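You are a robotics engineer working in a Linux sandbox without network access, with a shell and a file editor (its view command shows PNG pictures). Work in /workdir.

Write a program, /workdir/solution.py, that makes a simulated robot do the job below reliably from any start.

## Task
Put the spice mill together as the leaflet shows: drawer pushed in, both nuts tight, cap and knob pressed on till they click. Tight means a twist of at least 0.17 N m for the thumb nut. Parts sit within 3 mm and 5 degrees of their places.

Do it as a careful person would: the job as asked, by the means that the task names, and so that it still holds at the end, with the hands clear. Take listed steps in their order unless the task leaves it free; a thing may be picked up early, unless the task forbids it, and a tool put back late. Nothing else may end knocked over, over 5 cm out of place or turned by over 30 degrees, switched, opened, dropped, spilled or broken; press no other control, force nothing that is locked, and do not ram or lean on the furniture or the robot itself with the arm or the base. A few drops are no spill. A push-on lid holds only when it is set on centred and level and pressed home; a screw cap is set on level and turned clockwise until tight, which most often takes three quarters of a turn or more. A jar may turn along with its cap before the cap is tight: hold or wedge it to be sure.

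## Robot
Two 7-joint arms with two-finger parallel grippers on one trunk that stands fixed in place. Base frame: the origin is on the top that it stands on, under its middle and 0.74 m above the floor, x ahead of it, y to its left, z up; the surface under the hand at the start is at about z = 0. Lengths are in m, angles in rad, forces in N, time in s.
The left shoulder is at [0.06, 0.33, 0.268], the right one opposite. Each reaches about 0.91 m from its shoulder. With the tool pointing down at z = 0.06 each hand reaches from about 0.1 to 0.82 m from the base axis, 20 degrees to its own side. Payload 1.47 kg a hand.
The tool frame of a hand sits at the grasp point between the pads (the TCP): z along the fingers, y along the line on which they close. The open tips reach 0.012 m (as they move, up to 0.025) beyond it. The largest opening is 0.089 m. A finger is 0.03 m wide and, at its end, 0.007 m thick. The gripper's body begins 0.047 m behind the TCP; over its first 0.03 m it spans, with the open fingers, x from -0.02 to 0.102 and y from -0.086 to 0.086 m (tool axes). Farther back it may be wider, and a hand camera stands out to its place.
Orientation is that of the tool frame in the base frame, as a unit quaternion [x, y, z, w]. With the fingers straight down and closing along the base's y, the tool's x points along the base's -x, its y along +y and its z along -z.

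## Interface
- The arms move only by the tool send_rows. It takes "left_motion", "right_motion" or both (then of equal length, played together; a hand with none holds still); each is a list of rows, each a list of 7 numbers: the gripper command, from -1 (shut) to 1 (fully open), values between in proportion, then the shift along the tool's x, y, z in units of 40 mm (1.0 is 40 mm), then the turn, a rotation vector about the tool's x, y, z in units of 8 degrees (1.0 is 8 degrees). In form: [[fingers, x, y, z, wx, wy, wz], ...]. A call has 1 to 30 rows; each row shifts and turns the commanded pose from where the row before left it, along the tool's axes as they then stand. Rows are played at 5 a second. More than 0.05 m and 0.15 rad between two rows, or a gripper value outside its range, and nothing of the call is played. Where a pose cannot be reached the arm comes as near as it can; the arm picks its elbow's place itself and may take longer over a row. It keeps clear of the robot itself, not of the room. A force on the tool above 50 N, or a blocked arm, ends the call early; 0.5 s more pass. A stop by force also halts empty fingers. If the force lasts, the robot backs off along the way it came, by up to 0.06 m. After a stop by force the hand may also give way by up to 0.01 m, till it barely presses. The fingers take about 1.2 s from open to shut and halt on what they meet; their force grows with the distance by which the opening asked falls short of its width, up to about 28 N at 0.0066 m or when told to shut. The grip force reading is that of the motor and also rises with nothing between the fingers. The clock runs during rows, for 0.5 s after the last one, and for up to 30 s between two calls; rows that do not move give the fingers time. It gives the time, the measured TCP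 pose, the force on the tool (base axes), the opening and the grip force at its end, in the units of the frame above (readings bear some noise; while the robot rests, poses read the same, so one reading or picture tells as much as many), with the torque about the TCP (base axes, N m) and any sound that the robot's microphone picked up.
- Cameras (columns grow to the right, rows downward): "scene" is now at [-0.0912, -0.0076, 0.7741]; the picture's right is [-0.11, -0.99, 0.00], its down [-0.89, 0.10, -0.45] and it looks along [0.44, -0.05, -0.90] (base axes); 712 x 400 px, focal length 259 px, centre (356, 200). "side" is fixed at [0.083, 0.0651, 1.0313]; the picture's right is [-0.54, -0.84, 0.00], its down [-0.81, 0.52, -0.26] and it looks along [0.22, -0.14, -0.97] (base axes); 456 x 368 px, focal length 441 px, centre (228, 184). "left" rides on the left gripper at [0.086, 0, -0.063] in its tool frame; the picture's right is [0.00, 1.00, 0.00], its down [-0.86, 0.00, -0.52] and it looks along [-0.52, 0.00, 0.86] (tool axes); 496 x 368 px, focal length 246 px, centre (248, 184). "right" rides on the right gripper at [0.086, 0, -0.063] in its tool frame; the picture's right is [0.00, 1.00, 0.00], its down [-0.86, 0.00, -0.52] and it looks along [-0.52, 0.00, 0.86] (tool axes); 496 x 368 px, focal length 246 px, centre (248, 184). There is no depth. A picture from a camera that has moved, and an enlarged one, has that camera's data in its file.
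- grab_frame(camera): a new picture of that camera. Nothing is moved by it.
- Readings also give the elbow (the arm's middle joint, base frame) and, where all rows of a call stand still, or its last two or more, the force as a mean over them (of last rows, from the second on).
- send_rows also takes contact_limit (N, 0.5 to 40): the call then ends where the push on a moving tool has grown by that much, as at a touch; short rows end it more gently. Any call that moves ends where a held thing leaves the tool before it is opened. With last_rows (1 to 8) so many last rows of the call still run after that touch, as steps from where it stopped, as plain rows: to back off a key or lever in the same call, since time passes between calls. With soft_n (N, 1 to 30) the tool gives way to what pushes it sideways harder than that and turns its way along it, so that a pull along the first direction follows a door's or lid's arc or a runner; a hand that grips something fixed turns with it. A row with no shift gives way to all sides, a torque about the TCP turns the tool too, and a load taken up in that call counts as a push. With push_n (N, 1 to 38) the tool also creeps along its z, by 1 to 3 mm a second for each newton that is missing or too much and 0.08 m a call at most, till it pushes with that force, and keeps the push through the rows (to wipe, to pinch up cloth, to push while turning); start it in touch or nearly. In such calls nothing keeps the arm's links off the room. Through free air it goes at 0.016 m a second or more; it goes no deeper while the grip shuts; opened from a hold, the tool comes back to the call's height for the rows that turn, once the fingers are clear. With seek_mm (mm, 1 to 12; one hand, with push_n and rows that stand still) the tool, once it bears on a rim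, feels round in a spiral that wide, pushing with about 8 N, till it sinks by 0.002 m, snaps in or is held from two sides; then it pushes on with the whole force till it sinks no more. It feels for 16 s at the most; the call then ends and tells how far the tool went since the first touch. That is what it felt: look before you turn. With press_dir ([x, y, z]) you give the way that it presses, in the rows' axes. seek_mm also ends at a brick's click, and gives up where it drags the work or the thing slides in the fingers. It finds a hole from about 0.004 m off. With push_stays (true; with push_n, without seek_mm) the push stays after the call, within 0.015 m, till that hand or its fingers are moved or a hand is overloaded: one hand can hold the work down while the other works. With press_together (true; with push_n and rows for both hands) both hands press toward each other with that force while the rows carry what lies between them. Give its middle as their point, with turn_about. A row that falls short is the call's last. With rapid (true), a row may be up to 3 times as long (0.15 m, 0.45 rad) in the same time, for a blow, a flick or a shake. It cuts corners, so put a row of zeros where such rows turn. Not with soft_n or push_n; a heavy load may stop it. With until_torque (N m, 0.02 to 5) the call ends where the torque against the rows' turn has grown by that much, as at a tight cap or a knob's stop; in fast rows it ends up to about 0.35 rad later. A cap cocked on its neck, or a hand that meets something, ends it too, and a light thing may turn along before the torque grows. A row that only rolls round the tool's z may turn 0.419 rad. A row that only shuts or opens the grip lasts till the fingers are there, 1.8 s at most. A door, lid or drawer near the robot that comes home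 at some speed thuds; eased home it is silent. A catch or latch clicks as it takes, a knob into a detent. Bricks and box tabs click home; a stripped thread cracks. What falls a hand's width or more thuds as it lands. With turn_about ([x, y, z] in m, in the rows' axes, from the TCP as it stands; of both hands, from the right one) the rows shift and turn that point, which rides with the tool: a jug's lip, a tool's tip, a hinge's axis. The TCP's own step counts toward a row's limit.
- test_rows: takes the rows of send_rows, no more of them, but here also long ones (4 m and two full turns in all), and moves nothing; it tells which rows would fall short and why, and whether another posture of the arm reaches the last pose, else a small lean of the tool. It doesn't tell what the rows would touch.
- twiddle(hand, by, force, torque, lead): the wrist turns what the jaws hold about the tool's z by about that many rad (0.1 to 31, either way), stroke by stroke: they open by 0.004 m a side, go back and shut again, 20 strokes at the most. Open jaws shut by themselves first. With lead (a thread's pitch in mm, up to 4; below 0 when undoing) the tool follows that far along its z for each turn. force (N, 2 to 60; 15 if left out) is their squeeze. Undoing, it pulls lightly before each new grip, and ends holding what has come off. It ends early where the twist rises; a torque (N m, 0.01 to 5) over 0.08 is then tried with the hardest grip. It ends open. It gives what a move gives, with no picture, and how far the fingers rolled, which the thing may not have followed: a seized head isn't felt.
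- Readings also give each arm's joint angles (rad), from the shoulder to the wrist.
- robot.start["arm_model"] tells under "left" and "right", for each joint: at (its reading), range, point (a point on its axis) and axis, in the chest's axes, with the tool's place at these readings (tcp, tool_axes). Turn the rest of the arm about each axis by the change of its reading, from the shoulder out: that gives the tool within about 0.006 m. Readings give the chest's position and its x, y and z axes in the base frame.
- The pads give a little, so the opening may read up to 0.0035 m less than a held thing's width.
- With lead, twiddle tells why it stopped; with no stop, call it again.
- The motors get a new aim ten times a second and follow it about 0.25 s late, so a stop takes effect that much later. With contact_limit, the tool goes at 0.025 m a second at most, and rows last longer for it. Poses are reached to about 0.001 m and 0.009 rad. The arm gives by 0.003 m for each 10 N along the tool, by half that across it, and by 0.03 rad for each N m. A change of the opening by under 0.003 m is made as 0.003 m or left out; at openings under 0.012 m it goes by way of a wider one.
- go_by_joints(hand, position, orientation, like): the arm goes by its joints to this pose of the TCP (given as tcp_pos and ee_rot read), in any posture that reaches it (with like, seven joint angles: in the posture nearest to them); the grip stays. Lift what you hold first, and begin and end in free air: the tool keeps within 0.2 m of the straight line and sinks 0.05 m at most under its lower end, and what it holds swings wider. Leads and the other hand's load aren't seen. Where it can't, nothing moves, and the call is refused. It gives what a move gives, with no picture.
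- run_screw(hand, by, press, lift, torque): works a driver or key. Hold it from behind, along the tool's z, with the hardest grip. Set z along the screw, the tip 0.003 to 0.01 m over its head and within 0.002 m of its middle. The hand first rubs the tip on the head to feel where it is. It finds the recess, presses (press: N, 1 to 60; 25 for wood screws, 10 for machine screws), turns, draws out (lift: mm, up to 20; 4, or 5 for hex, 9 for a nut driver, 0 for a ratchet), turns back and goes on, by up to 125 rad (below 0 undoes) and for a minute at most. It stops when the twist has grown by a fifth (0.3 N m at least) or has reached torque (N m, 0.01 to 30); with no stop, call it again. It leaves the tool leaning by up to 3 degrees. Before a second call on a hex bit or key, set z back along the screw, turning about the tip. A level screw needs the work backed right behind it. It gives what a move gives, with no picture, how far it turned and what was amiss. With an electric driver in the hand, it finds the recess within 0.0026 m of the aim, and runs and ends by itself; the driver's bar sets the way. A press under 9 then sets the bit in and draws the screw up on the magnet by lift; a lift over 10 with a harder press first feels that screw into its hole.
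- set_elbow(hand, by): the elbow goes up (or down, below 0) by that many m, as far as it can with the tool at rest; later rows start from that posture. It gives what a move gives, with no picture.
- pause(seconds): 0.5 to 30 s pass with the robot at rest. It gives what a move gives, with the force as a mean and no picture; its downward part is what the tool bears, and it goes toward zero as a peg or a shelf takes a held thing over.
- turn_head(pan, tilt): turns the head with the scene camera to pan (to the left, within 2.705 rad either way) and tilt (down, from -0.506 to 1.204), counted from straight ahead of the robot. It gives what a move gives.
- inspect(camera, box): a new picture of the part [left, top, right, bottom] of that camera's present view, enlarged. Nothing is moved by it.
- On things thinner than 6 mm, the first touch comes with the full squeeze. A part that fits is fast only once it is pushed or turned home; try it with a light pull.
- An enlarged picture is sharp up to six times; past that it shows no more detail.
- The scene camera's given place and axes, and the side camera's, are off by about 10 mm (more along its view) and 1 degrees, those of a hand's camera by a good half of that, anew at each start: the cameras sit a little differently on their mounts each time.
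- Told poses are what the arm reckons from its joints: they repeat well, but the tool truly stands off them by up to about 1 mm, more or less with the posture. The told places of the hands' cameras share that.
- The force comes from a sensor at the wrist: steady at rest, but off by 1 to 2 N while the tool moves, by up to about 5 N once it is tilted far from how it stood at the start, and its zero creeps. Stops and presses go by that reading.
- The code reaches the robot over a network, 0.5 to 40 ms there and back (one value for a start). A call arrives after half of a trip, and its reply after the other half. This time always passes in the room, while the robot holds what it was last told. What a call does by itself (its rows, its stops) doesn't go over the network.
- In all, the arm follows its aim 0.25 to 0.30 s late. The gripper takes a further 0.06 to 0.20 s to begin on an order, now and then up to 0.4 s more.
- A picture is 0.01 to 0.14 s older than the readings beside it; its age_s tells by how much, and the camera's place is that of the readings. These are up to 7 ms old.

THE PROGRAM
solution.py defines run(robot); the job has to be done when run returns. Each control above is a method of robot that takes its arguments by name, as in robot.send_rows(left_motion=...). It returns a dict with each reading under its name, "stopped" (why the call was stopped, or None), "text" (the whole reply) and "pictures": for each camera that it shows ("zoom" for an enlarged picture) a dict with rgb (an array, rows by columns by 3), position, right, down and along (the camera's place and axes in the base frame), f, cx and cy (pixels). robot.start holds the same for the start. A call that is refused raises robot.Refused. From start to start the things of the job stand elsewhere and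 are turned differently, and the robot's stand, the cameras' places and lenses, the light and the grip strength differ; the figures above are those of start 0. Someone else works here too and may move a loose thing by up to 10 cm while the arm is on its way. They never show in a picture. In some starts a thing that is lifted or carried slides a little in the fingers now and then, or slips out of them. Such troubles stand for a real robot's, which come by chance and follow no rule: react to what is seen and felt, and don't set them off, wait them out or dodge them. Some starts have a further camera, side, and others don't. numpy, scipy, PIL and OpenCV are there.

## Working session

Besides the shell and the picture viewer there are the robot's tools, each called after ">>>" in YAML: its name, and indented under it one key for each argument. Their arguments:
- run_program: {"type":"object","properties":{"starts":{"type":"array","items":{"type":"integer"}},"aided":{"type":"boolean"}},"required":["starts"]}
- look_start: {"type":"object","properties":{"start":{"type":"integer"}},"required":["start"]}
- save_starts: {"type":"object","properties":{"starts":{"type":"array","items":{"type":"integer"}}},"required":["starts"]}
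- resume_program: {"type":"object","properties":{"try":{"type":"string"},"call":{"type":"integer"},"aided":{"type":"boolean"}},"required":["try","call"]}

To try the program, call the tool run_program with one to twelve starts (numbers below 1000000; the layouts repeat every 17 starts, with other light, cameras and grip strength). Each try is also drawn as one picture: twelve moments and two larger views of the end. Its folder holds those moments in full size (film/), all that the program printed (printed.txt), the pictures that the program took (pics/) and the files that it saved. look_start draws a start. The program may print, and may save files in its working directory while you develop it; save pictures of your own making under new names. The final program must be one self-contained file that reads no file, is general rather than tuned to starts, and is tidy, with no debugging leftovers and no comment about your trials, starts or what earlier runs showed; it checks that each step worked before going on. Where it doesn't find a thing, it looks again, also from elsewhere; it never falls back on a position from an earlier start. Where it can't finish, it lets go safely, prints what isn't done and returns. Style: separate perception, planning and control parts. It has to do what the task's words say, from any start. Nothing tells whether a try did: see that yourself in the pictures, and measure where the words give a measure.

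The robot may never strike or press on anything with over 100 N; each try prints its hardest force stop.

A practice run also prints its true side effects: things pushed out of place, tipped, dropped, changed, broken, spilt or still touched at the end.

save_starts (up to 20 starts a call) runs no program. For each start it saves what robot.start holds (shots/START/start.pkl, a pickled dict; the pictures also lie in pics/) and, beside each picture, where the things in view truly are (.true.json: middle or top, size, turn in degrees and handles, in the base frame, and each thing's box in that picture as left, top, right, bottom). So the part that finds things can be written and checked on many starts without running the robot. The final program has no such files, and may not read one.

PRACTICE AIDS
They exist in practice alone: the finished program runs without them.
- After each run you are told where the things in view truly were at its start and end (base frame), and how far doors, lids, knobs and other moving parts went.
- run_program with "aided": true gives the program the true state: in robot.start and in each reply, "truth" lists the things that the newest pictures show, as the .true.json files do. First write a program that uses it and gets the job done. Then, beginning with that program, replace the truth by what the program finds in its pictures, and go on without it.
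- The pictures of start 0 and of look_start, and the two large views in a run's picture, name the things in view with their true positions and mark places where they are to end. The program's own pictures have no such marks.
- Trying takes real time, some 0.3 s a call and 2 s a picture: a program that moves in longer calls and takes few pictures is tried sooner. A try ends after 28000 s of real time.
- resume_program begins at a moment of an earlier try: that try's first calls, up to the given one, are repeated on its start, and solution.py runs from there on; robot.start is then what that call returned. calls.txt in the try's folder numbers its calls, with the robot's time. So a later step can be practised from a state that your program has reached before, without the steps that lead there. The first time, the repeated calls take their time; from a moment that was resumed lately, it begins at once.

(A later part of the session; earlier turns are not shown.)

```bash
cd /workdir; cat src/c_views.py src/d_finding.py
```

```text
# ======================================================================================
# Perception: pictures, and fitting shapes to their edges
# ======================================================================================
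class Camera:
    """What is known of one camera: how it sits off its told place, and its colour cast."""

    def __init__(self, shift, lean):
        self.doubt = np.repeat([shift, lean], 3)
        self.correction, self.expected, self.covariance = np.zeros(6), np.zeros(6), np.diag(self.doubt ** 2)
        self.cast = np.ones(3, np.float32)


class View:
    """A picture with its camera, and the parts of the robot that may stand in it."""

    def __init__(self, camera, told, focal, centre, rgb, body):
        self.camera, self.told, self.focal, self.centre = camera, told, focal, centre
        self.rgb, self.body = rgb, body

    @classmethod
    def of(cls, camera, tiles, body):
        """One view from rows of enlarged pictures that adjoin."""
        rgb, first = np.vstack([np.hstack([tile["rgb"] for tile in row]) for row in tiles]), tiles[0][0]
        told = Pose(first["position"], orthonormal(np.array([first[k] for k in ("right", "down", "along")]).T))
        return cls(camera, told, float(first["f"]), np.array([first["cx"], first["cy"]]) - 0.5, rgb, body)

    @property
    def pose(self):
        return self.told * Pose().stepped(self.camera.correction)

    def project(self, points):
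        seen = self.pose.local(points)
        return seen[..., :2] / np.maximum(seen[..., 2:], 1e-3) * self.focal + self.centre

    def contains(self, pixels, border=0):
        size = np.array(self.rgb.shape[1::-1])
        return ((pixels >= border) & (pixels <= size - 1 - border)).all(-1)

    def pixel_at(self, point):
        return max(self.pose.local(point)[2], 0.02) / self.focal

    def around(self, points, margin, pixel):
        """The part of this view that shows the points, with pixels no finer than asked; or None."""
        corners = self.project((np.reshape(points, (-1, 1, 3)) + CUBE * margin * 0.7).reshape(-1, 3))
        size = np.array(self.rgb.shape[1::-1])
        low, high = (np.clip(c, 0, size).astype(int) for c in (corners.min(0), corners.max(0)))
        scale = min(1.0, self.pixel_at(np.reshape(points, (-1, 3)).mean(0)) / pixel)
        if (high - low).min() * scale < 12:
            return None
        rgb = self.rgb[low[1]:high[1], low[0]:high[0]].astype(np.float32)
        rgb = cv2.resize(rgb, None, fx=scale, fy=scale, interpolation=cv2.INTER_AREA)
        return View(self.camera, self.told, self.focal * scale, (self.centre - low + 0.5) * scale - 0.5, rgb, self.body)

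    def tones(self):
        """The picture in a scale that makes edges alike in light and shade."""
        return cv2.GaussianBlur(np.sqrt(self.rgb.astype(np.float32) / 255), (0, 0), 0.8)

    def edges(self):
        """The strength of the edge at each pixel, and the direction across it."""
        gx, gy = (cv2.Sobel(self.tones, -1, *order, scale=1 / 8) for order in ((1, 0), (0, 1)))
        xx, xy, yy = dots(gx, gx), dots(gx, gy), dots(gy, gy)
        return np.clip((np.sqrt(xx + yy) - 0.006) / 0.02, 0, 1), np.arctan2(2 * xy, xx - yy) / 2

    def near_edge(self):
        return cv2.dilate((self.edges()[0] > 0.5).astype(np.uint8), np.ones((5, 5)))

    def read(self, layer, points):
        """What a layer of the picture's size holds at the points, and which of them are in the picture."""
        pixels = np.rint(self.project(points)).astype(int)
        inside = self.contains(pixels)
        return layer[pixels[:, 1] * inside, pixels[:, 0] * inside].astype(np.float32), inside

    def meets(self, points, things):
        return met_behind(self.pose.p, points, [*things, *self.body])

    def shows(self, points, things):
        return self.contains(self.project(points), 3) & (self.meets(points, things)[0] > -1.5 * MM)

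    def nearest_edges(self, points, tangents, reach):
        """Offsets in pixels to the edges next to the points, their strength, and pixels per metre of shift."""
        pixels, pose = self.project(points), self.pose
        along = self.project(points + 0.01 * tangents) - pixels
        along /= np.linalg.norm(along, axis=1, keepdims=True) + 1e-12
        across = along[:, ::-1] * [-1, 1]
        steps = np.arange(-reach - 2, reach + 3)
        line = pixels[:, None] + across[:, None] * steps[:, None]
        profile = sum(cv2.remap(self.tones, (line + along[:, None] * aside).astype(np.float32), None,
                                cv2.INTER_LINEAR, borderMode=cv2.BORDER_REPLICATE) for aside in (-1.5, 0, 1.5)) / 3
        slope = np.linalg.norm(profile[:, 2:] - profile[:, :-2], axis=2) / 2
        peaks = (slope[:, 1:-1] >= slope[:, :-2]) & (slope[:, 1:-1] > slope[:, 2:])
        merit = peaks * np.minimum(slope[:, 1:-1], 0.04) * np.exp(-0.5 * (steps[2:-2] / (0.6 * reach)) ** 2)
        best, rows = merit.argmax(1), np.arange(len(points))
        a, b, c = (slope[rows, best + k] for k in range(3))
        offsets = steps[2:-2][best] + np.clip(0.5 * (a - c) / np.minimum(a - 2 * b + c, -1e-9), -0.5, 0.5)
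        strength = np.clip((b - 0.005) / 0.015, 0, 1) * (merit.max(1) > 0)
        seen = pose.local(points)
        rates = np.c_[across, -dots(across, seen[:, :2]) / seen[:, 2]] * self.focal / seen[:, 2:]
        return offsets, strength, rates @ pose.R.T


def edge_evidence(view, thing, others, reach):
    """The thing's edges that a view shows: places, lengths, and what nearest_edges tells of them."""
    points, tangents, lengths = thing.mesh.outline(thing.pose.local(view.pose.p), thing.mesh.samples)
    points, tangents = thing.pose(points), tangents @ thing.pose.R.T
    shown = view.shows(points, others)
    if not shown.any():
        return None
    return points[shown], lengths[shown], *view.nearest_edges(points[shown], tangents[shown], reach)


def edge_equations(view, thing, others, reach, shake):
    """Normal equations for the step of the thing's pose that brings its edges onto those in the view."""
    evidence = edge_evidence(view, thing, others, reach)
    if evidence is None:
        return np.zeros((6, 6)), np.zeros(6)
    points, lengths, offsets, strength, rates = evidence
    spread = max(0.35 * reach, 0.2 * MM / view.pixel_at(thing.middle))
    weights = strength * lengths / (6 * MM) / (1 + (offsets / spread) ** 2) ** 2 / spread ** 2
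    jacobian = np.c_[rates, cross(points - thing.pose.p, rates)]
    H, b = jacobian.T @ (jacobian * weights[:, None]), jacobian.T @ (weights * offsets)
    softened = np.linalg.inv(np.eye(6) + H * np.repeat([shake, 2 * shake], 3) ** 2)
    return softened @ H, softened @ b


def stages(doubt):
    """Pixel sizes and reaches that close in on edges which are off by up to the doubt."""
    pixels = [p * MM for p in (4, 2, 1, 0.5) if p * MM < doubt / 2]
    return [(pixel, (5, 4, 3)) for pixel in pixels] + [(0.25 * MM, (4, 3, 3, 2))]


def adjust(sightings, others, doubt, cameras=()):
    """Move things, and the given cameras on their mounts, till the edges agree with the views.

    A sighting is a thing, its views, the doubts of its pose (six numbers or a covariance) and how far
    the cameras may shake against it. Returns the covariance of the first thing's pose.
    """
    expected = [thing.pose for thing, *_ in sightings]
    doubts = [sighting[2] for sighting in sightings] + [camera.covariance for camera in cameras]
    prior = block_diag(*(np.linalg.inv(d if np.ndim(d) == 2 else np.diag(np.square(d))) for d in doubts))
    slots = np.eye(len(prior)).reshape(-1, 6, len(prior))
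    for pixel, reaches in stages(doubt):
        crops = [[view.around(thing.corners, 10 * pixel + 2 * MM, pixel) for view in views]
                 for thing, views, *_ in sightings]
        for reach in reaches:
            moved = [pose.step_to(thing.pose) for pose, (thing, *_) in zip(expected, sightings)]
            H, b = prior.copy(), -prior @ np.concatenate(moved + [c.correction - c.expected for c in cameras])
            for k, (thing, _, _, shake) in enumerate(sightings):
                for view in filter(None, crops[k]):
                    h, g = edge_equations(view, thing, [t for t in others if t is not thing], reach, shake)
                    slot = slots[k]
                    if view.camera in cameras:
                        R, arm = view.pose.R, thing.pose.p - view.pose.p
                        carried = np.block([[R, cross(R.T, arm).T], [np.zeros((3, 3)), R]])
                        slot = slot - carried @ slots[len(sightings) + cameras.index(view.camera)]
                    H, b = H + slot.T @ h @ slot, b + slot.T @ g
            steps = np.linalg.solve(H, b).reshape(-1, 6)
            for (thing, *_), step in zip(sightings, steps):
                thing.pose = thing.pose.stepped(step)
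            for camera, step in zip(cameras, steps[len(sightings):]):
                camera.correction = camera.correction + step
    covariances = slots @ np.linalg.inv(H) @ slots.transpose(0, 2, 1)
    for camera, covariance in zip(cameras, covariances[len(sightings):]):
        camera.expected, camera.covariance = camera.correction, covariance
    return covariances[0]


def agreement(thing, views, others, pixel=0.5 * MM):
    """The share of the thing's visible edges that the views bear out, and the length of these edges."""
    found = total = 0.0
    for view in filter(None, (v.around(thing.corners, 6 * MM, pixel) for v in views)):
        evidence = edge_evidence(view, thing, [t for t in others if t is not thing], 3)
        if evidence:
            _, lengths, offsets, strength, _ = evidence
            found += lengths @ (strength * np.exp(-0.5 * (offsets / 1.2) ** 2))
            total += lengths.sum()
    return found / max(total, 1e-9), total
# ======================================================================================
# Perception: finding things by their colours and edges
# ======================================================================================
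# Each material from shade to gleam, and how widely its red and its yellow tint spread.
PALETTE = {
    GREEN: ((0.04, 0.04), [(8, 13, 7), (33, 43, 34), (63, 78, 68), (91, 106, 95), (128, 138, 131), (165, 168, 165)]),
    BRASS: ((0.06, 0.30), [(46, 21, 0), (87, 54, 4), (141, 102, 12), (185, 145, 35), (236, 205, 75), (255, 250, 170)]),
    RED: ((0.25, 0.10), [(51, 6, 2), (95, 12, 6), (155, 45, 38), (185, 72, 64), (215, 110, 100)]),
    BEECH: ((0.05, 0.12), [(50, 19, 3), (85, 43, 12), (130, 77, 35), (162, 105, 64), (188, 130, 88), (215, 155, 115)]),
    STEEL: ((0.04, 0.05), [(26, 21, 14), (51, 44, 35), (77, 71, 63), (105, 101, 98), (140, 137, 136), (230, 230, 230)]),
    WALNUT: ((0.11, 0.14), [(4, 2, 1), (24, 9, 2), (48, 22, 7), (63, 33, 12), (82, 48, 22)]),
    PINE: ((0.04, 0.10), [(43, 22, 3), (70, 45, 14), (94, 68, 31), (120, 90, 49), (160, 128, 85), (204, 173, 128)]),
    BOARD: ((0.02, 0.03), [(45, 35, 21), (80, 66, 47), (112, 96, 75), (145, 126, 101), (205, 181, 149)]),
    PAPER: ((0.03, 0.04), [(125, 123, 113), (190, 188, 178), (255, 255, 250)]),
    ROBOT: ((0.05, 0.06), [(12, 11, 11), (45, 42, 44), (75, 70, 74)]),
    TABLE: ((0.06, 0.08), [(25, 12, 5), (61, 35, 17), (80, 53, 32), (104, 76, 56), (126, 99, 81), (151, 127, 112)]),
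}
BOARD_TINT = np.array([1.152, 1.0, 0.798])
COLOUR_LOW, COLOUR_STEP, COLOUR_BINS = np.array([-0.7, -0.5, 2.3]), np.array([0.025, 0.025, 0.14]), (100, 110, 26)
DIRECTIONS = 8
EYES = np.array([heading(2.399963 * k) * np.sqrt(1 - z * z) + z * EZ
                 for k, z in enumerate(np.linspace(-0.998, 0.998, 400))])
TABLE_X, TABLE_Y = (-0.08, 0.70), (-0.62, 0.62)


def colour_bins(rgb):
    r, g, b = np.moveaxis(np.log(np.maximum(rgb, 0) + 10), -1, 0)
    bins = np.rint((np.stack([r - g, g - b, g], -1) - COLOUR_LOW) / COLOUR_STEP).astype(int)
    return np.ravel_multi_index(np.moveaxis(bins, -1, 0), COLOUR_BINS, mode="clip")


@functools.cache
def colour_table():
    """For each colour and material a vote, from -1 (some other material) to 1 (this one)."""
    likely = []
    for spread, shades in PALETTE.values():
        path = np.vstack([np.linspace(a, b, 20) for a, b in zip(shades, shades[1:])])
        counts = np.bincount(colour_bins(path), minlength=np.prod(COLOUR_BINS)).reshape(COLOUR_BINS) / len(path)
        blur = np.r_[spread, 0.22] / COLOUR_STEP
        likely.append((gaussian_filter(counts, blur) + 0.2 * gaussian_filter(counts, blur + [3, 4, 1])).ravel())
    likely = np.array(likely, np.float32).T
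    common = likely * [1 if m in (TABLE, BOARD) else 0 if m in (PAPER, ROBOT) else 0.25 for m in PALETTE]
    rivals = np.stack([np.delete(common, m, 1).max(1) for m in PALETTE], 1)
    return np.clip(np.log((likely + 1e-6) / (rivals + 1e-6)) / 2, -1, 1).astype(np.float32)


def colour_votes(view, rgb):
    return colour_table()[colour_bins(rgb / view.camera.cast)]


def explains(behind, material):
    """Whether a known thing's material accounts for a vote for the other material."""
    return (behind == material) | (behind == PAPER) | (behind == ROBOT) & np.isin(material, (STEEL, GREEN, PAPER))


def balance_colours(views, board, others):
    """Learn each camera's colour cast from the board."""
    points = board.pose(board.mesh.patches(EZ, 600)[0])
    for camera in {view.camera for view in views}:
        seen = np.vstack([view.read(view.rgb, points[view.shows(points, others)])[0]
                          for view in views if view.camera is camera])
        if len(seen) > 50:
            camera.cast = (np.median((seen + 1) / (seen[:, 1:2] + 1), 0) / BOARD_TINT).astype(np.float32)


class Clues:
    """A piece of a view as layers: edges by their direction, then the votes for each material."""

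    def __init__(self, view, others, slack):
        self.view = view
        strength, angle = view.edges()
        edges = strength[..., None] * np.cos(angle[..., None] - np.arange(DIRECTIONS) * np.pi / DIRECTIONS) ** 6
        if slack:
            edges = cv2.GaussianBlur(cv2.dilate(edges, np.ones((2 * slack + 1,) * 2)), (0, 0), slack)
        votes = colour_votes(view, cv2.GaussianBlur(view.rgb, (0, 0), 0.6))
        height, width = angle.shape
        v, u = np.mgrid[1:height + 2:3, 1:width + 2:3].reshape(2, -1)
        ahead = np.c_[(np.c_[u, v] - view.centre) / view.focal, np.ones(len(u))]
        behind, material = view.meets(view.pose(ahead), others)
        depth = 1 + behind / np.linalg.norm(ahead, axis=1)
        cell = np.arange(height)[:, None] // 3 * len(set(u)) + np.arange(width) // 3
        explained = explains(material[cell, None], np.arange(len(PALETTE)))
        layers = np.dstack([edges - 0.35, np.where(explained, np.minimum(votes, 0), votes)])
        self.layers = np.pad(layers.astype(np.float32), ((1, 1), (1, 1), (0, 0)))
        self.depth = np.pad(depth[cell], 1).astype(np.float32)

    def sketch(self, thing, count):
        return sketch(thing.kind, thing.pose.local(self.view.pose.p), count)[None]

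    def score(self, kind, turns, lumps, rows=None):
        """How well the thing is borne out, for each turn (first index) and each place of its lump."""
        view, centre = self.view, lumps.mean(1)
        if rows is None:
            toward = np.einsum("mi,mij->mj", view.pose.p - centre, turns)
            rows = np.array([template(kind, k) for k in (toward @ EYES.T).argmax(1)])
        points = rows[..., :3] @ turns.transpose(0, 2, 1) + centre[:, None]
        pixels = view.project(points)
        along = view.project(points + rows[..., 3:6] @ turns.transpose(0, 2, 1)) - pixels
        direction = np.rint(np.arctan2(along[..., 0], -along[..., 1]) * DIRECTIONS / np.pi) % DIRECTIONS
        layer = np.where(rows[..., 6] < 0, direction, rows[..., 6] + DIRECTIONS).astype(np.int32)
        shifts = (view.project(lumps) - view.project(centre)[:, None]).astype(np.float32)
        height, width, count = self.layers.shape
        u, v = (np.clip(((pixels[:, None, :, k] + 1.5).astype(np.float32) + shifts[:, :, None, k]).astype(np.int32),
                        0, size - 1) for k, size in enumerate((width, height)))
        cell = v * width + u
        shown = self.depth.take(cell) > (view.pose.local(points)[:, None, :, 2] - 0.3 * kind.radius).astype(np.float32)
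        return (self.layers.take(cell * count + layer[:, None]) * shown @ rows[..., 7:])[..., 0]


def sketch(kind, eye, count):
    """What the eye should see of a thing, as rows of: a point from its lump, a tangent, a material, a weight.

    Edges have the material -1. Just outside the outline, the colour that lies inside it counts against the thing.
    """
    face, materials, areas = kind.mesh.patches(eye, count)
    edge, tangents, lengths = kind.mesh.outline(eye, 2 * count)
    aside = cross(tangents, edge - eye)
    sides = (edge + np.multiply.outer([1, -1], units(aside)) * 0.12 * kind.radius)[:, ::2]
    met = kind.mesh.cast(eye, units(sides - eye).reshape(-1, 3))[1].reshape(2, -1)
    rim = (met < 0).sum(0) == 1
    found = np.vstack([np.c_[face, 0 * face, materials, areas / kind.radius],
                       np.c_[edge, 0.1 * tangents, -np.ones(len(edge)), lengths],
                       *(np.c_[side, 0 * side, met.max(0), np.where(here < 0, -0.6, 0.6) * lengths[::2]][rim]
                         for side, here in zip(sides, met))])[:4 * count]
    rows = np.zeros((4 * count, 8), np.float32)
    rows[:len(found)] = (found - np.r_[kind.lump, np.zeros(5)]) / np.r_[np.ones(7), kind.radius]
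    return rows


@functools.cache
def template(kind, eye):
    """A sparse sketch of a thing as one of the EYES sees it."""
    return sketch(kind, kind.lump + EYES[eye] * (0.3 + 2 * kind.radius), 48)


@functools.cache
def turns_of(kind, widest):
    """The ways in which a thing may lie, tilted by up to the widest angle."""
    step = max(0.3 * kind.radius / np.linalg.norm(kind.mesh.points - kind.lump, axis=1).max(), 6 * DEG)
    spins = [0] if kind.is_round else np.linspace(0, 2 * np.pi, int(2 * np.pi / step), endpoint=False)
    lean = np.pi / 2 / np.ceil(np.pi / 2 / step) if kind.is_round else 18 * DEG
    return np.array([turn(tilt * heading(way)) @ turn(spin * EZ)
                     for tilt in np.arange(0, widest + 0.01, lean)
                     for way in np.linspace(0, 2 * np.pi, int(2 * np.pi * np.sin(tilt) / lean + 1), endpoint=False)
                     for spin in spins], np.float32)


def likely_spots(kind, views, others, count, xs=TABLE_X, ys=TABLE_Y):
    """Places where the views show the colours of the thing's lump, the best first."""
    def smooth(values, width=2):
        return gaussian_filter(values.reshape(cells.shape[:2]), width, mode="constant").ravel()

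    step = kind.radius / 3.5
    cells = np.stack(np.meshgrid(np.arange(*xs, step), np.arange(*ys, step), [0.0], indexing="ij"), -1)[:, :, 0]
    cells[..., 2] = (ground(cells, others) if kind.tips else kind.floor) + kind.lump[2]
    points, total = cells.reshape(-1, 3), 0
    materials = np.unique(kind.mesh.materials[np.linalg.norm(kind.mesh.points[kind.mesh.faces].mean(1) - kind.lump,
                                                             axis=1) < 2 * kind.radius])
    for view in views:
        rgb, inside = view.read(view.rgb, points)
        votes = np.maximum(colour_votes(view, rgb)[:, materials].max(1), -0.3) * inside
        lit = np.flatnonzero(votes > 0)
        behind, material = view.meets(points[lit], others)
        votes[lit[(behind < 0) | explains(material[:, None], materials).any(1)]] = 0
        edged = view.read(view.near_edge, points)[0] if kind.tips else np.ones(len(points))
        total = total + (smooth(votes) - 0.8 * smooth(np.maximum(votes, 0), 7)) * np.minimum(smooth(edged) / 0.3, 1)
    spots = []
    while len(spots) < count and total.max() > 0:
        spots.append(points[total.argmax()])
        total[np.linalg.norm(points[:, :2] - spots[-1][:2], axis=1) < 1.1 * kind.radius] = 0
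    return spots


def clues_about(points, margin, pixel, views, others, slack):
    return [Clues(piece, others, slack) for view in views if (piece := view.around(points, margin, pixel))]


def guesses_at(kind, spot, turns, views, others, count):
    """The poses about a spot that the views bear out best, each with its score; no two alike."""
    reach = np.linalg.norm(kind.mesh.points - kind.lump, axis=1).max()
    clues = clues_about(spot, 1.3 * (reach + 0.6 * kind.radius), kind.radius / 13, views, others, 1)
    shifts = np.array([(x, y, 0) for x in range(-3, 4) for y in range(-3, 4)]) * 0.2 * kind.radius
    feet = kind.mesh.cloud[np.linspace(0, len(kind.mesh.cloud) - 1, 120).astype(int)] - kind.lump
    best = []
    for some in np.array_split(turns, len(turns) // 100 + 1):
        lumps = np.tile(spot * [1, 1, 0] + shifts, (len(some), 1, 1))
        points = lumps[:, :, None] + (feet @ some.transpose(0, 2, 1))[:, None]
        lumps[..., 2] = (ground(points, others) - points[..., 2]).max(2) if kind.tips else kind.floor + kind.lump[2]
        scores = sum((clue.score(kind, some, lumps) for clue in clues), np.zeros(lumps.shape[:2]))
        best += [(score.max(), Pose(lump[score.argmax()] - R @ kind.lump, R))
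                 for score, lump, R in zip(scores, lumps, some)]
    guesses, axes = [], slice(2 if kind.is_round else 0, 3)
    for score, pose in sorted(best, key=lambda guess: -guess[0]):
        if all(dots(pose.R.T[axes], other.R.T[axes]).min() < np.cos(35 * DEG) for _, other in guesses):
            guesses.append((score, pose))
            if len(guesses) == count:
                break
    return guesses


def climb(sightings, pivot, doubt, rounds=7, tries=400):
    """The motion about the pivot, within the doubt, after which things agree best with their clues."""
    sketches = [(thing, clue, clue.sketch(thing, 80)) for thing, clues in sightings for clue in clues]
    random, middle, spread = np.random.default_rng(0), np.zeros(6), np.eye(6)
    for _ in range(rounds):
        draws = random.multivariate_normal(middle, spread, tries)
        shifts, turns = (draws * doubt)[:, :3], Rotation.from_rotvec((draws * doubt)[:, 3:]).as_matrix()
        scores = -0.02 * dots(draws, draws)
        for thing, clue, rows in sketches:
            lumps = pivot + shifts + turns @ (thing.pose(thing.kind.lump) - pivot)
            scores += clue.score(thing.kind, turns @ thing.pose.R, lumps[:, None], rows)[:, 0]
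        best = draws[np.argsort(-scores)[:tries // 16]]
        middle, spread = best.mean(0), 1.5 * np.cov(best.T)
    return Pose(pivot).stepped(middle * doubt) * Pose(-pivot)


def aim_camera(view, landmarks, others):
    """Correct a camera roughly, so that its view shows the landmarks where they are."""
    corners = np.vstack([thing.corners for thing in landmarks])
    radius = min(thing.kind.radius for thing in landmarks)
    for pixel, share in ((radius / 10, 1.0), (radius / 25, 0.5)):
        clues = clues_about(corners, 12 * pixel, pixel, [view], others, 1)
        motion = climb([(thing, clues) for thing in landmarks], view.pose.p, view.camera.doubt * share, tries=800)
        view.camera.correction = Pose().step_to(view.told.inverse() * motion.inverse() * view.pose)


def level_doubt(shift, angle):
    """Doubts of a pose that stays level on its ground."""
    return np.array([shift, shift, 1e-5, 1e-5, 1e-5, angle])


def merit(thing, views, others):
    """The score of a fitted thing, less what it floats over or sinks into the ground."""
    kind, points = thing.kind, thing.cloud
    clues = clues_about(thing.corners, 0.3 * kind.radius, kind.radius / 30, views, others, 0)
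    score = sum(clue.score(kind, thing.pose.R[None], thing.pose(kind.lump)[None, None], clue.sketch(thing, 500))[0, 0]
                for clue in clues)
    gap = abs(np.percentile(points[:, 2] - ground(points, others), 1)) if kind.tips else 0
    return score - max(gap / MM - 2, 0) * 0.3 * len(clues)


def clashes(thing, others):
    """Whether the thing's lump lies where some other thing is."""
    lump = thing.pose(thing.kind.lump)
    return any(np.linalg.norm(other.mesh.cloud - other.pose.local(lump), axis=1).min() < 0.25 * thing.kind.radius
               for other in others if other.kind and other.kind.tips)


def settle(thing, views, others):
    """Set a fitted thing exactly level on the ground where the views bear that out as well."""
    kind, up = thing.kind, np.sign(thing.pose.R[2, 2]) * EZ
    if abs(thing.pose.R[2, 2]) > np.cos(15 * DEG):
        flat = Thing.of(kind, thing.pose.turned(turn_vector(turn_between(thing.pose.R[:, 2], up)), thing.middle))
        flat.pose = flat.pose.raised((ground(flat.cloud, others) - flat.cloud[:, 2]).max())
        adjust([(flat, views, level_doubt(2 * MM, 0.05), 0.5 * MM)], others, 2 * MM)
        is_near = np.linalg.norm(flat.corners - thing.corners, axis=1).max() < 2 * MM
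        if agreement(flat, views, others)[0] > agreement(thing, views, others)[0] - (0.2 if is_near else 0.03):
            thing.pose = flat.pose
    if kind.is_round:
        thing.pose = thing.pose * level((0, 0, 0), azimuth(thing.pose.R[2]))


def find(kind, spots, turns, views, others, count=6):
    """Fitted things of a kind at the spots, with their merit, the best first."""
    guesses = [guess for spot in spots for guess in guesses_at(kind, spot, turns, views, others, 4)]
    found = []
    for _, pose in sorted(guesses, key=lambda guess: -guess[0])[:count]:
        thing = Thing.of(kind, pose)
        doubt = np.repeat([0.3 * kind.radius, 0.2], 3) if kind.tips else level_doubt(0.4 * kind.radius, 0.1)
        if not kind.tips:
            clues = clues_about(thing.corners, kind.radius, kind.radius / 20, views, others, 1)
            thing.pose = climb([(thing, clues)], thing.middle, doubt) * pose
        adjust([(thing, views, doubt, 0.5 * MM)], others, 0.25 * kind.radius)
        if not clashes(thing, others):
            found.append((merit(thing, views, others), thing))
    return sorted(found, key=lambda entry: -entry[0])
```

```bash
cd /workdir; cat src/e_survey.py
```

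```text
# ======================================================================================
# Perception: the cameras' places, and the things of the job
# ======================================================================================
SEARCH_ORDER = [HOPPER, DRAWER, RING, CRANK, SPINDLE, WHEEL, NUT, CAP, KNOB]
FIXED = [1e-6] * 6


def calibrate_on_fingers(camera, sightings):
    """Correct a hand's camera by pairs of its fingers and a view of them. Returns how well they then agree."""
    before, tries = dict(vars(camera)), []
    for fingers, view in [*sightings, (None, None)]:
        vars(camera).update(before)
        if fingers:
            aim_camera(view, [fingers], [])
        adjust([(f, [v], FIXED, 0.05 * MM) for f, v in sightings], [], 2 * MM if fingers else 6 * MM, [camera])
        tries.append((np.mean([agreement(f, [v], [], 0.25 * MM)[0] for f, v in sightings]), dict(vars(camera))))
        if tries[-1][0] > 0.8:
            break
    share, state = max(tries, key=lambda entry: entry[0])
    vars(camera).update(state)
    return share


def find_level(kind, views, others, spots=None, turns=None):
    """The best fit of a thing that stands level, or None."""
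    spots = likely_spots(kind, views, others, 3) if spots is None else spots
    found = find(kind, spots, turns_of(kind, 0) if turns is None else turns, views, others, 4)
    return found[0][1] if found and agreement(found[0][1], views, others, kind.radius / 40)[0] > 0.3 else None


def find_surroundings(board, views, others):
    """The rest on the board, and the leaflet, which faces the robot from behind the board."""
    rest = find_level(REST, views, others, board.pose(np.array([(-160, 60, 20), (160, -60, 20)]) * MM))
    spots = likely_spots(LEAFLET, views, others, 2, (board.pose.p[0], 0.8), (-0.35, 0.35))
    facing = np.array([turn(yaw * DEG * EZ) for yaw in range(-120, -59, 10)])
    return rest, find_level(LEAFLET, views, others, spots, facing)


def face_case(case, views, others):
    """Turn the fitted case round if its front is on the other side."""
    case.pose = max((case.pose.turned(angle * EZ) for angle in (0, np.pi)),
                    key=lambda pose: merit(Thing.of(case.kind, pose), views, others))


def part_turns(kind, thorough):
    return turns_of(kind, np.pi / 2 if kind is WHEEL else np.pi if kind.is_round or thorough else 0.4)


def find_part(kind, views, others, thorough=False, barred=()):
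    """The best fit of a loose part anywhere on the table, or None."""
    spots = [spot for spot in likely_spots(kind, views, others, 12 if thorough else 5)
             if all(norm((spot - other)[:2]) > kind.radius for other in barred)]
    found = find(kind, spots, part_turns(kind, thorough), views, others, 12 if thorough else 6)
    if not found:
        return None
    settle(found[0][1], views, others)
    return found[0][1]


def refit_part(thing, views, others):
    """Fit a loose part anew to close views of its spot, also as it would lie otherwise. Returns the agreement."""
    kind = thing.kind
    adjust([(thing, views, np.repeat([4 * MM, 0.2], 3), 0.5 * MM)], others, 4 * MM)
    share = agreement(thing, views, others)[0]
    if kind.is_round or share < 0.6:
        rivals = find(kind, [thing.pose(kind.lump)], part_turns(kind, share < 0.35), views, others, 4)
        thing.pose = max([(merit(thing, views, others), thing), *rivals], key=lambda entry: entry[0])[1].pose
    settle(thing, views, others)
    thing.pose = thing.pose.raised(max(0, np.percentile(ground(thing.cloud, others) - thing.cloud[:, 2], 99)))
    return agreement(thing, views, others)[0]


def doubt_about(thing, point, shifts, angles):
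    """The covariance of a pose that is in doubt by shifts, and by turns about a point."""
    lever = np.eye(6)
    lever[:3, 3:] = cross(np.eye(3), thing.pose.p - point).T
    return lever @ np.diag(np.square(np.r_[shifts, angles])) @ lever.T


def refit_load(thing, tool, view, others):
    """Fit a held part: as it was gripped, or as it has slid between the pads. Returns the agreement."""
    pads, tries = tool(0.017 * EZ), []
    axes = block_diag(tool.R, tool.R)
    for shift, angle, searched in ((0.6 * MM, 0.015, False), (3 * MM, 0.1, False), (6 * MM, 0.25, True)):
        trial = Thing.of(thing.kind, thing.pose)
        if searched:
            clues = clues_about(trial.corners, 20 * MM, thing.kind.radius / 25, [view], others, 1)
            trial.pose = climb([(trial, clues)], pads, np.repeat([shift, angle], 3)) * trial.pose
            trial.pose = trial.pose.shifted(tool.R[:, 1] * ((thing.pose(thing.pose.local(pads)) - trial.pose(thing.pose.local(pads))) @ tool.R[:, 1]))
        local = Thing(trial.mesh, tool.inverse() * trial.pose)
        doubt = doubt_about(local, tool.local(pads), [shift, 0.3 * shift, shift], [angle] * 3)
        adjust([(trial, [view], axes @ doubt @ axes.T, 0.05 * MM)], others, min(2 * shift, 4 * MM))
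        tries.append((agreement(trial, [view], others, 0.3 * MM)[0] - 0.06 * len(tries), trial.pose))
        if tries[-1][0] > 0.7:
            break
    share, thing.pose = max(tries, key=lambda entry: entry[0])
    return share


def refit_drawer(drawer, case, views, others):
    """Fit the drawer as it may lie in the case: at any depth, and level or with its front sunk over the sill."""
    guesses = [Thing.of(DRAWER, case.pose * Pose(SEATS[0].place - out * MM * EY).turned(sunk * DEG * EX, SILL))
               for out in range(0, 60, 3) for sunk in (0, 5, 10) if sunk < out / 3 + 1]
    guesses = sorted(guesses, key=lambda guess: -agreement(guess, views, others, 2 * MM)[0])[:6]
    for guess in guesses:
        adjust([(guess, views, doubt_about(guess, case.pose(SILL), [2 * MM] * 3, [0.04] * 3), 0.15 * MM)], others, 5 * MM)
    drawer.pose = max(guesses, key=lambda guess: agreement(guess, views, others)[0]).pose


def refit_mill(mill, views, others):
    """Fit the whole mill: as it stood, or as it has been shoved. Returns the agreement."""
    tries = []
    for shift, angle in ((0.8 * MM, 0.004), (4 * MM, 0.04)):
        trial = Thing.of(mill.kind, mill.pose)
        adjust([(trial, views, level_doubt(shift, angle), 0.3 * MM)], others, 2.5 * shift)
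        tries.append((agreement(trial, views, others)[0] - 0.04 * len(tries), trial.pose))
    share, mill.pose = max(tries, key=lambda entry: entry[0])
    return share


def steady(view, landmark, others):
    """Take out of one view what its camera is off by just there, so that it shows a landmark where that is."""
    view.told, view.camera = view.pose, Camera(0.7 * MM, 0.002)
    adjust([(landmark, [view], FIXED, 0.05 * MM)], others, 2 * MM, [view.camera])
```

```bash
cd /workdir; cat src/k_kinematics.py src/l_room.py src/m_grasps.py
```

```text
# ======================================================================================
# Planning: kinematics
# ======================================================================================
def pointing_down(camera_side, pitch=0.0):
    """Tool axes with the camera toward an azimuth; a positive pitch raises the camera."""
    return turn(camera_side * EZ) @ np.diag([1.0, -1.0, -1.0]) @ turn(pitch * EY)


class Chain:
    """The joints of one arm."""

    def __init__(self, model, chest):
        self.at, self.limits = np.array(model["at"]), np.array(model["range"])
        self.points = chest(model["point"])
        self.axes = np.array([unit(chest.R @ axis) for axis in model["axis"]])
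        self.tool = chest * Pose(model["tcp"], orthonormal(np.array(model["tool_axes"]).T))
        self.skews = np.cross(np.eye(3)[None], self.axes[:, None])
        self.squares = self.skews @ self.skews

    def forward(self, joints):
        """The tool's pose, and a point on each joint's axis with that axis."""
        by = (joints - self.at)[:, None, None]
        turns = np.eye(3) + np.sin(by) * self.skews + (1 - np.cos(by)) * self.squares
        shifts = self.points - np.einsum("ijk,ik->ij", turns, self.points)
        R, p = np.eye(3), np.zeros(3)
        points, axes = np.empty((7, 3)), np.empty((7, 3))
        for i in range(7):
            points[i], axes[i] = R @ self.points[i] + p, R @ self.axes[i]
            p, R = p + R @ shifts[i], R @ turns[i]
        return Pose(p, R) * self.tool, points, axes

    def twist(self, joints):
        """How far the wrist is turned about the tool's z from the middle of its range."""
        return joints[6] * np.sign(self.axes[6] @ self.tool.R[:, 2])

    def limbs(self, joints):
        """The links from the shoulder to the gripper, each as its two ends and its radius."""
        tool, points, axes = self.forward(joints)
        shoulder = points[0] - np.sign(points[0, 1]) * 55 * MM * axes[1]
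        forearm = points[4] + axes[4] * (axes[4] @ (points[3] - points[4])) * 0.75
        knees = [points[0] - 70 * MM * EZ, shoulder, points[0] + 0.7 * (points[2] - points[0]), points[3], forearm,
                 points[4], points[6] - 70 * MM * tool.R[:, 2], tool([0, 0, -0.13])]
        return list(zip(knees, knees[1:], np.array([56, 56, 58, 58, 52, 52, 45]) * MM))

    def follow(self, pose, joints, swivel=None, margin=0.14):
        """Joint angles near the given ones that reach the pose, or None."""
        weights = np.array([1, 1, 1, 0.3, 0.3, 0.3])
        low, high = self.limits[:, 0] + margin, self.limits[:, 1] - margin
        for count in range(40):
            tool, points, axes = self.forward(joints)
            error = np.r_[pose.p - tool.p, cv2.Rodrigues(pose.R @ tool.R.T)[0].ravel()] * weights
            jacobian = np.hstack([cross(axes, tool.p - points), axes]).T * weights[:, None]
            inverse = jacobian.T @ np.linalg.inv(jacobian @ jacobian.T + 1e-5 * np.eye(6))
            step = inverse @ error
            if swivel is not None and count < 25:
                step += (np.eye(7) - inverse @ jacobian)[2] * (swivel - joints[2])
            moved = np.clip(joints + step * min(1, 0.4 / max(np.abs(step).max(), 1e-9)), low, high)
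            joints, change = moved, np.abs(moved - joints).max()
            if change < 2e-3:
                break
        return joints if norm(error) < 1.5 * MM else None

    def solve(self, pose):
        """Joint angles with the elbow up and the wrist least twisted that reach the pose, or None."""
        wrist = pose.p - 0.15 * pose.R[:, 2] - self.points[0]
        if norm(wrist) > 0.77:
            return None
        found = []
        for twist, bend in ((0, 1.2), (1.4, 1.4), (-1.4, 1.4), (0, -0.6))[:1 if pose.R[2, 2] < -0.85 else 4]:
            seed = np.array([azimuth(wrist) * self.axes[0, 2], -0.2, 0, 2.1, twist, bend, 0])
            tool, _, axes = self.forward(seed)
            side = turn_between(pose.R[:, 2], tool.R[:, 2]) @ pose.R[:, 0]
            seed[6] = np.clip(np.arctan2(cross(tool.R[:, 0], side) @ axes[6], tool.R[:, 0] @ side), -2.8, 2.8)
            found.append(self.follow(pose, seed, swivel=0.0))
        return min((q for q in found if q is not None), key=lambda q: abs(q[2]) + abs(q[4]), default=None)

    def body(self, joints):
        """Things that stand for the arm's links."""
        return [Thing(Mesh(cylinder(radius / MM, -0.6 * radius / MM, (norm(end - start) + 0.6 * radius) / MM, ROBOT, sides=8)),
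                      Pose(start, turn_between(EZ, end - start + 1e-9 * EZ))) for start, end, radius in self.limbs(joints)]
# ======================================================================================
# Planning: room for the hand and the arm
# ======================================================================================
class Boxes:
    """A hand as boxes in the tool's frame: six for the fingers, then its body, and last what it holds."""

    def __init__(self, opening, load=None):
        half, tip = opening / 2 / MM, tip_reach(opening) / MM
        body = [((-16, 16), (s * half, s * (half + 24)), (-47, tip - 40)) for s in (-1, 1)]
        body += [((-20, 20), (-50 - 0.82 * half, 50 + 0.82 * half), (-110, -47)), ((-37, 37), (-50, 50), (-170, -70)),
                 ((20, 102), (-28, 28), (-100, -47)), ((-55, -20), (-35, 35), (-125, -85))]
        if load is not None:
            body.append(np.c_[load.cloud.min(0), load.cloud.max(0)] / MM)
        self.ranges = np.sort(np.array(finger_boxes(opening) + body, float)) * MM
        middles, halves = self.ranges.mean(2), np.ptp(self.ranges, axis=2) / 2
        self.corners = middles[:, None] + CUBE * halves[:, None]
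        self.middles, self.halves = (a.T[..., None].astype(np.float32) for a in (middles, halves))
        self.needs = np.where(np.arange(len(middles)) < 6, 1 * MM, 3 * MM).astype(np.float32)[:, None]
        low, high = self.corners.min((0, 1))[:, None], self.corners.max((0, 1))[:, None]
        self.middle, self.half = ((low + high) / 2).astype(np.float32), ((high - low) / 2 + 3 * MM).astype(np.float32)

    def gaps(self, tool, points, enough):
        """Which of the points may be nearer to the boxes than enough, and how far they are beyond what is needed."""
        points = (tool.R.T @ points.T - (tool.p @ tool.R)[:, None]).astype(np.float32)
        near = np.flatnonzero(np.logical_and.reduce(abs(points - self.middle) < self.half + enough))
        gaps = abs(points.take(near, 1)[:, None] - self.middles) - self.halves
        return near, (np.maximum(np.maximum(gaps[0], gaps[1]), gaps[2]) - self.needs).min(0)

    def gap(self, tool, points, enough=8 * MM):
        return float(self.gaps(tool, points, enough)[1].min(initial=enough))

    def body(self, tool):
        """A thing that stands for the gripper's body."""
        return Thing(Mesh(*(block(*box / MM, ROBOT) for box in self.ranges[6:12])), tool)


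@functools.lru_cache(256)
def empty_hand(opening):
    return Boxes(opening)


class Room:
    """The things that a hand must keep clear of, as points sorted into cells."""
    CELL = 16 * MM

    def __init__(self, things):
        self.boards = [thing for thing in things if thing.kind is CUTTING_BOARD]
        self.points = np.vstack([thing.cloud for thing in things if thing.kind is not CUTTING_BOARD])
        self.tree, self.out_of_reach = cKDTree(self.points), set()
        cells = np.floor(self.points / self.CELL).astype(int)
        _, firsts, self.cell_of = np.unique(cells @ [1, 1000, 1000000], return_index=True, return_inverse=True)
        self.cells = (cells[firsts] + 0.5) * self.CELL

    def for_hand(self, tool, boxes, enough=8 * MM):
        """The room that the hand has to spare; below zero it collides. The tips may go close to the ground."""
        corners = tool(boxes.corners)
        heights = (corners[..., 2] - ground(corners, self.boards)).min(1)
        if heights[:6].min() < 0.6 * MM or heights[6:].min() < 4 * MM:
            return -1.0
        near, gaps = boxes.gaps(tool, self.cells, enough + 0.87 * self.CELL)
        close = np.zeros(len(self.cells), bool)
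        close[near[gaps < enough + 0.87 * self.CELL]] = True
        return min(heights[6:].min() - 4 * MM, boxes.gap(tool, self.points.compress(close[self.cell_of], 0), enough))

    def for_arm(self, chain, joints):
        """The room that the links from the elbow on have to spare."""
        balls = np.vstack([np.linspace(np.r_[start, radius], np.r_[end, radius], 6)
                           for start, end, radius in chain.limbs(joints)[3:]])
        gaps = np.minimum(self.tree.query(balls[:, :3], distance_upper_bound=0.1)[0], balls[:, 2] - BOARD_TOP)
        return (gaps - balls[:, 3]).min() - 5 * MM


def swept_gap(sweep, points):
    """The least gap between the points and a sweep, which is a list of tool poses with their boxes."""
    return min((boxes.gap(tool, points) for tool, boxes in sweep), default=np.inf)
# ======================================================================================
# Planning: where parts can be held
# ======================================================================================
class Handle:
    """An upright patch on which the pads may bear, in mm. The fingers close across it at each of its yaws."""

    def __init__(self, width, zs, xs=(0, 0), at=(0, 0, 0), yaws=range(0, 360, 15), cost=0.0):
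        self.width, self.at, self.yaws, self.cost = width * MM, np.array(at) * MM, np.array(yaws) * DEG, cost
        self.patch = np.array([(x, 0, z) for x in np.linspace(*xs, 5) for z in np.linspace(*zs, 25)]) * MM

    def holds(self):
        """Tool poses, before the yaw, in which the pads cover enough of the patch; each with its cost."""
        middle = self.patch.mean(0)
        for R in (pointing_down(0, pitch * DEG) for pitch in range(-180, 180, 15)):
            x, _, z = ((self.patch - middle) @ R).T
            for tips in np.arange(z.max() + 7 * MM, z.min() + 4.9 * MM, -max(MM, np.ptp(z) / 10)):
                for aside in np.array([0, 5, -5, 9, -9]) * MM:
                    held = (abs(x - aside) < 13.5 * MM) & (z < tips - 1.4 * MM) & (z > tips - 37 * MM)
                    extent = np.hypot(np.ptp(x[held]), np.ptp(z[held])) if held.any() else 0
                    if extent > 4 * MM:
                        cost = (max(0, 1 - extent / (14 * MM)) + abs(aside) / (40 * MM)
                                + np.hypot(x[held].mean(), z[held].mean()) / (60 * MM))
                        yield Pose(middle + R @ [aside, 0, tips - tip_reach(self.width)], R), self.cost + cost


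HANDLES = {
    DRAWER: [Handle(width, (14, 33), xs=(-12, 12), at=(x, 18, 0), yaws=(90, 270), cost=cost)
             for width, x, cost in ((80, 0, 0), (5.2, 37.4, 1.5), (5.2, -37.4, 1.5))],
    SPINDLE: [Handle(10, (50, 86)), Handle(34, (4, 11), cost=4)],
    RING: [Handle(55, (16.5, 24.5)), Handle(40.7, (0.5, 15), cost=0.5)],
    HOPPER: [Handle(22.6, (40, 51.5)), Handle(67.6, (0.5, 15), cost=1)],
    NUT: [Handle(23.4, (10.5, 21)), Handle(15.7, (0.5, 10), cost=0.7)],
    WHEEL: [Handle(32.8, (0.5, 7.8))],
    CRANK: [Handle(22, (0.5, 11.5)), Handle(8, (8, 24), at=(82, 0, 0), cost=2)],
    CAP: [Handle(20, (0.5, 15.5))],
    KNOB: [Handle(29.7, (25.5, 34)), Handle(19.8, (1, 19))],
}


class Grasp:
    """The tool's pose in a part's frame. Grasps of one family differ only by a spin that does not show."""

    def __init__(self, pose, width, family=None):
        self.pose, self.width, self.family = pose, width, family

    def load(self, kind):
        """The part in the tool's frame."""
        return Thing.of(kind, self.pose.inverse())


@functools.cache
def grasp_table(kind):
    """All grasps of a kind, as arrays of places, turns, widths, costs and families."""
    rows = []
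    for handle in HANDLES[kind]:
        spins = [level(handle.at, yaw) for yaw in handle.yaws]
        for pose, cost in handle.holds():
            first, fits = len(rows), None
            for k, tool in enumerate(spin * pose for spin in spins):
                if fits is None or not kind.is_round:
                    fits = empty_hand(handle.width + 3 * MM).gap(tool, kind.mesh.cloud) >= 0
                if fits:
                    rows.append((tool.p, tool.R, handle.width, cost, first + k * (not kind.is_round)))
    return [np.array(column) for column in zip(*rows)]


def safe_tilt(kind):
    """How far a part may lean as it is let go, and still rock onto its foot."""
    foot = kind.mesh.points[kind.mesh.points[:, 2] < 0.1 * MM]
    return min(0.5 * np.arctan2(np.ptp(foot[:, :2], axis=0).min() / 2, kind.mesh.middle[2]), 20 * DEG)
```

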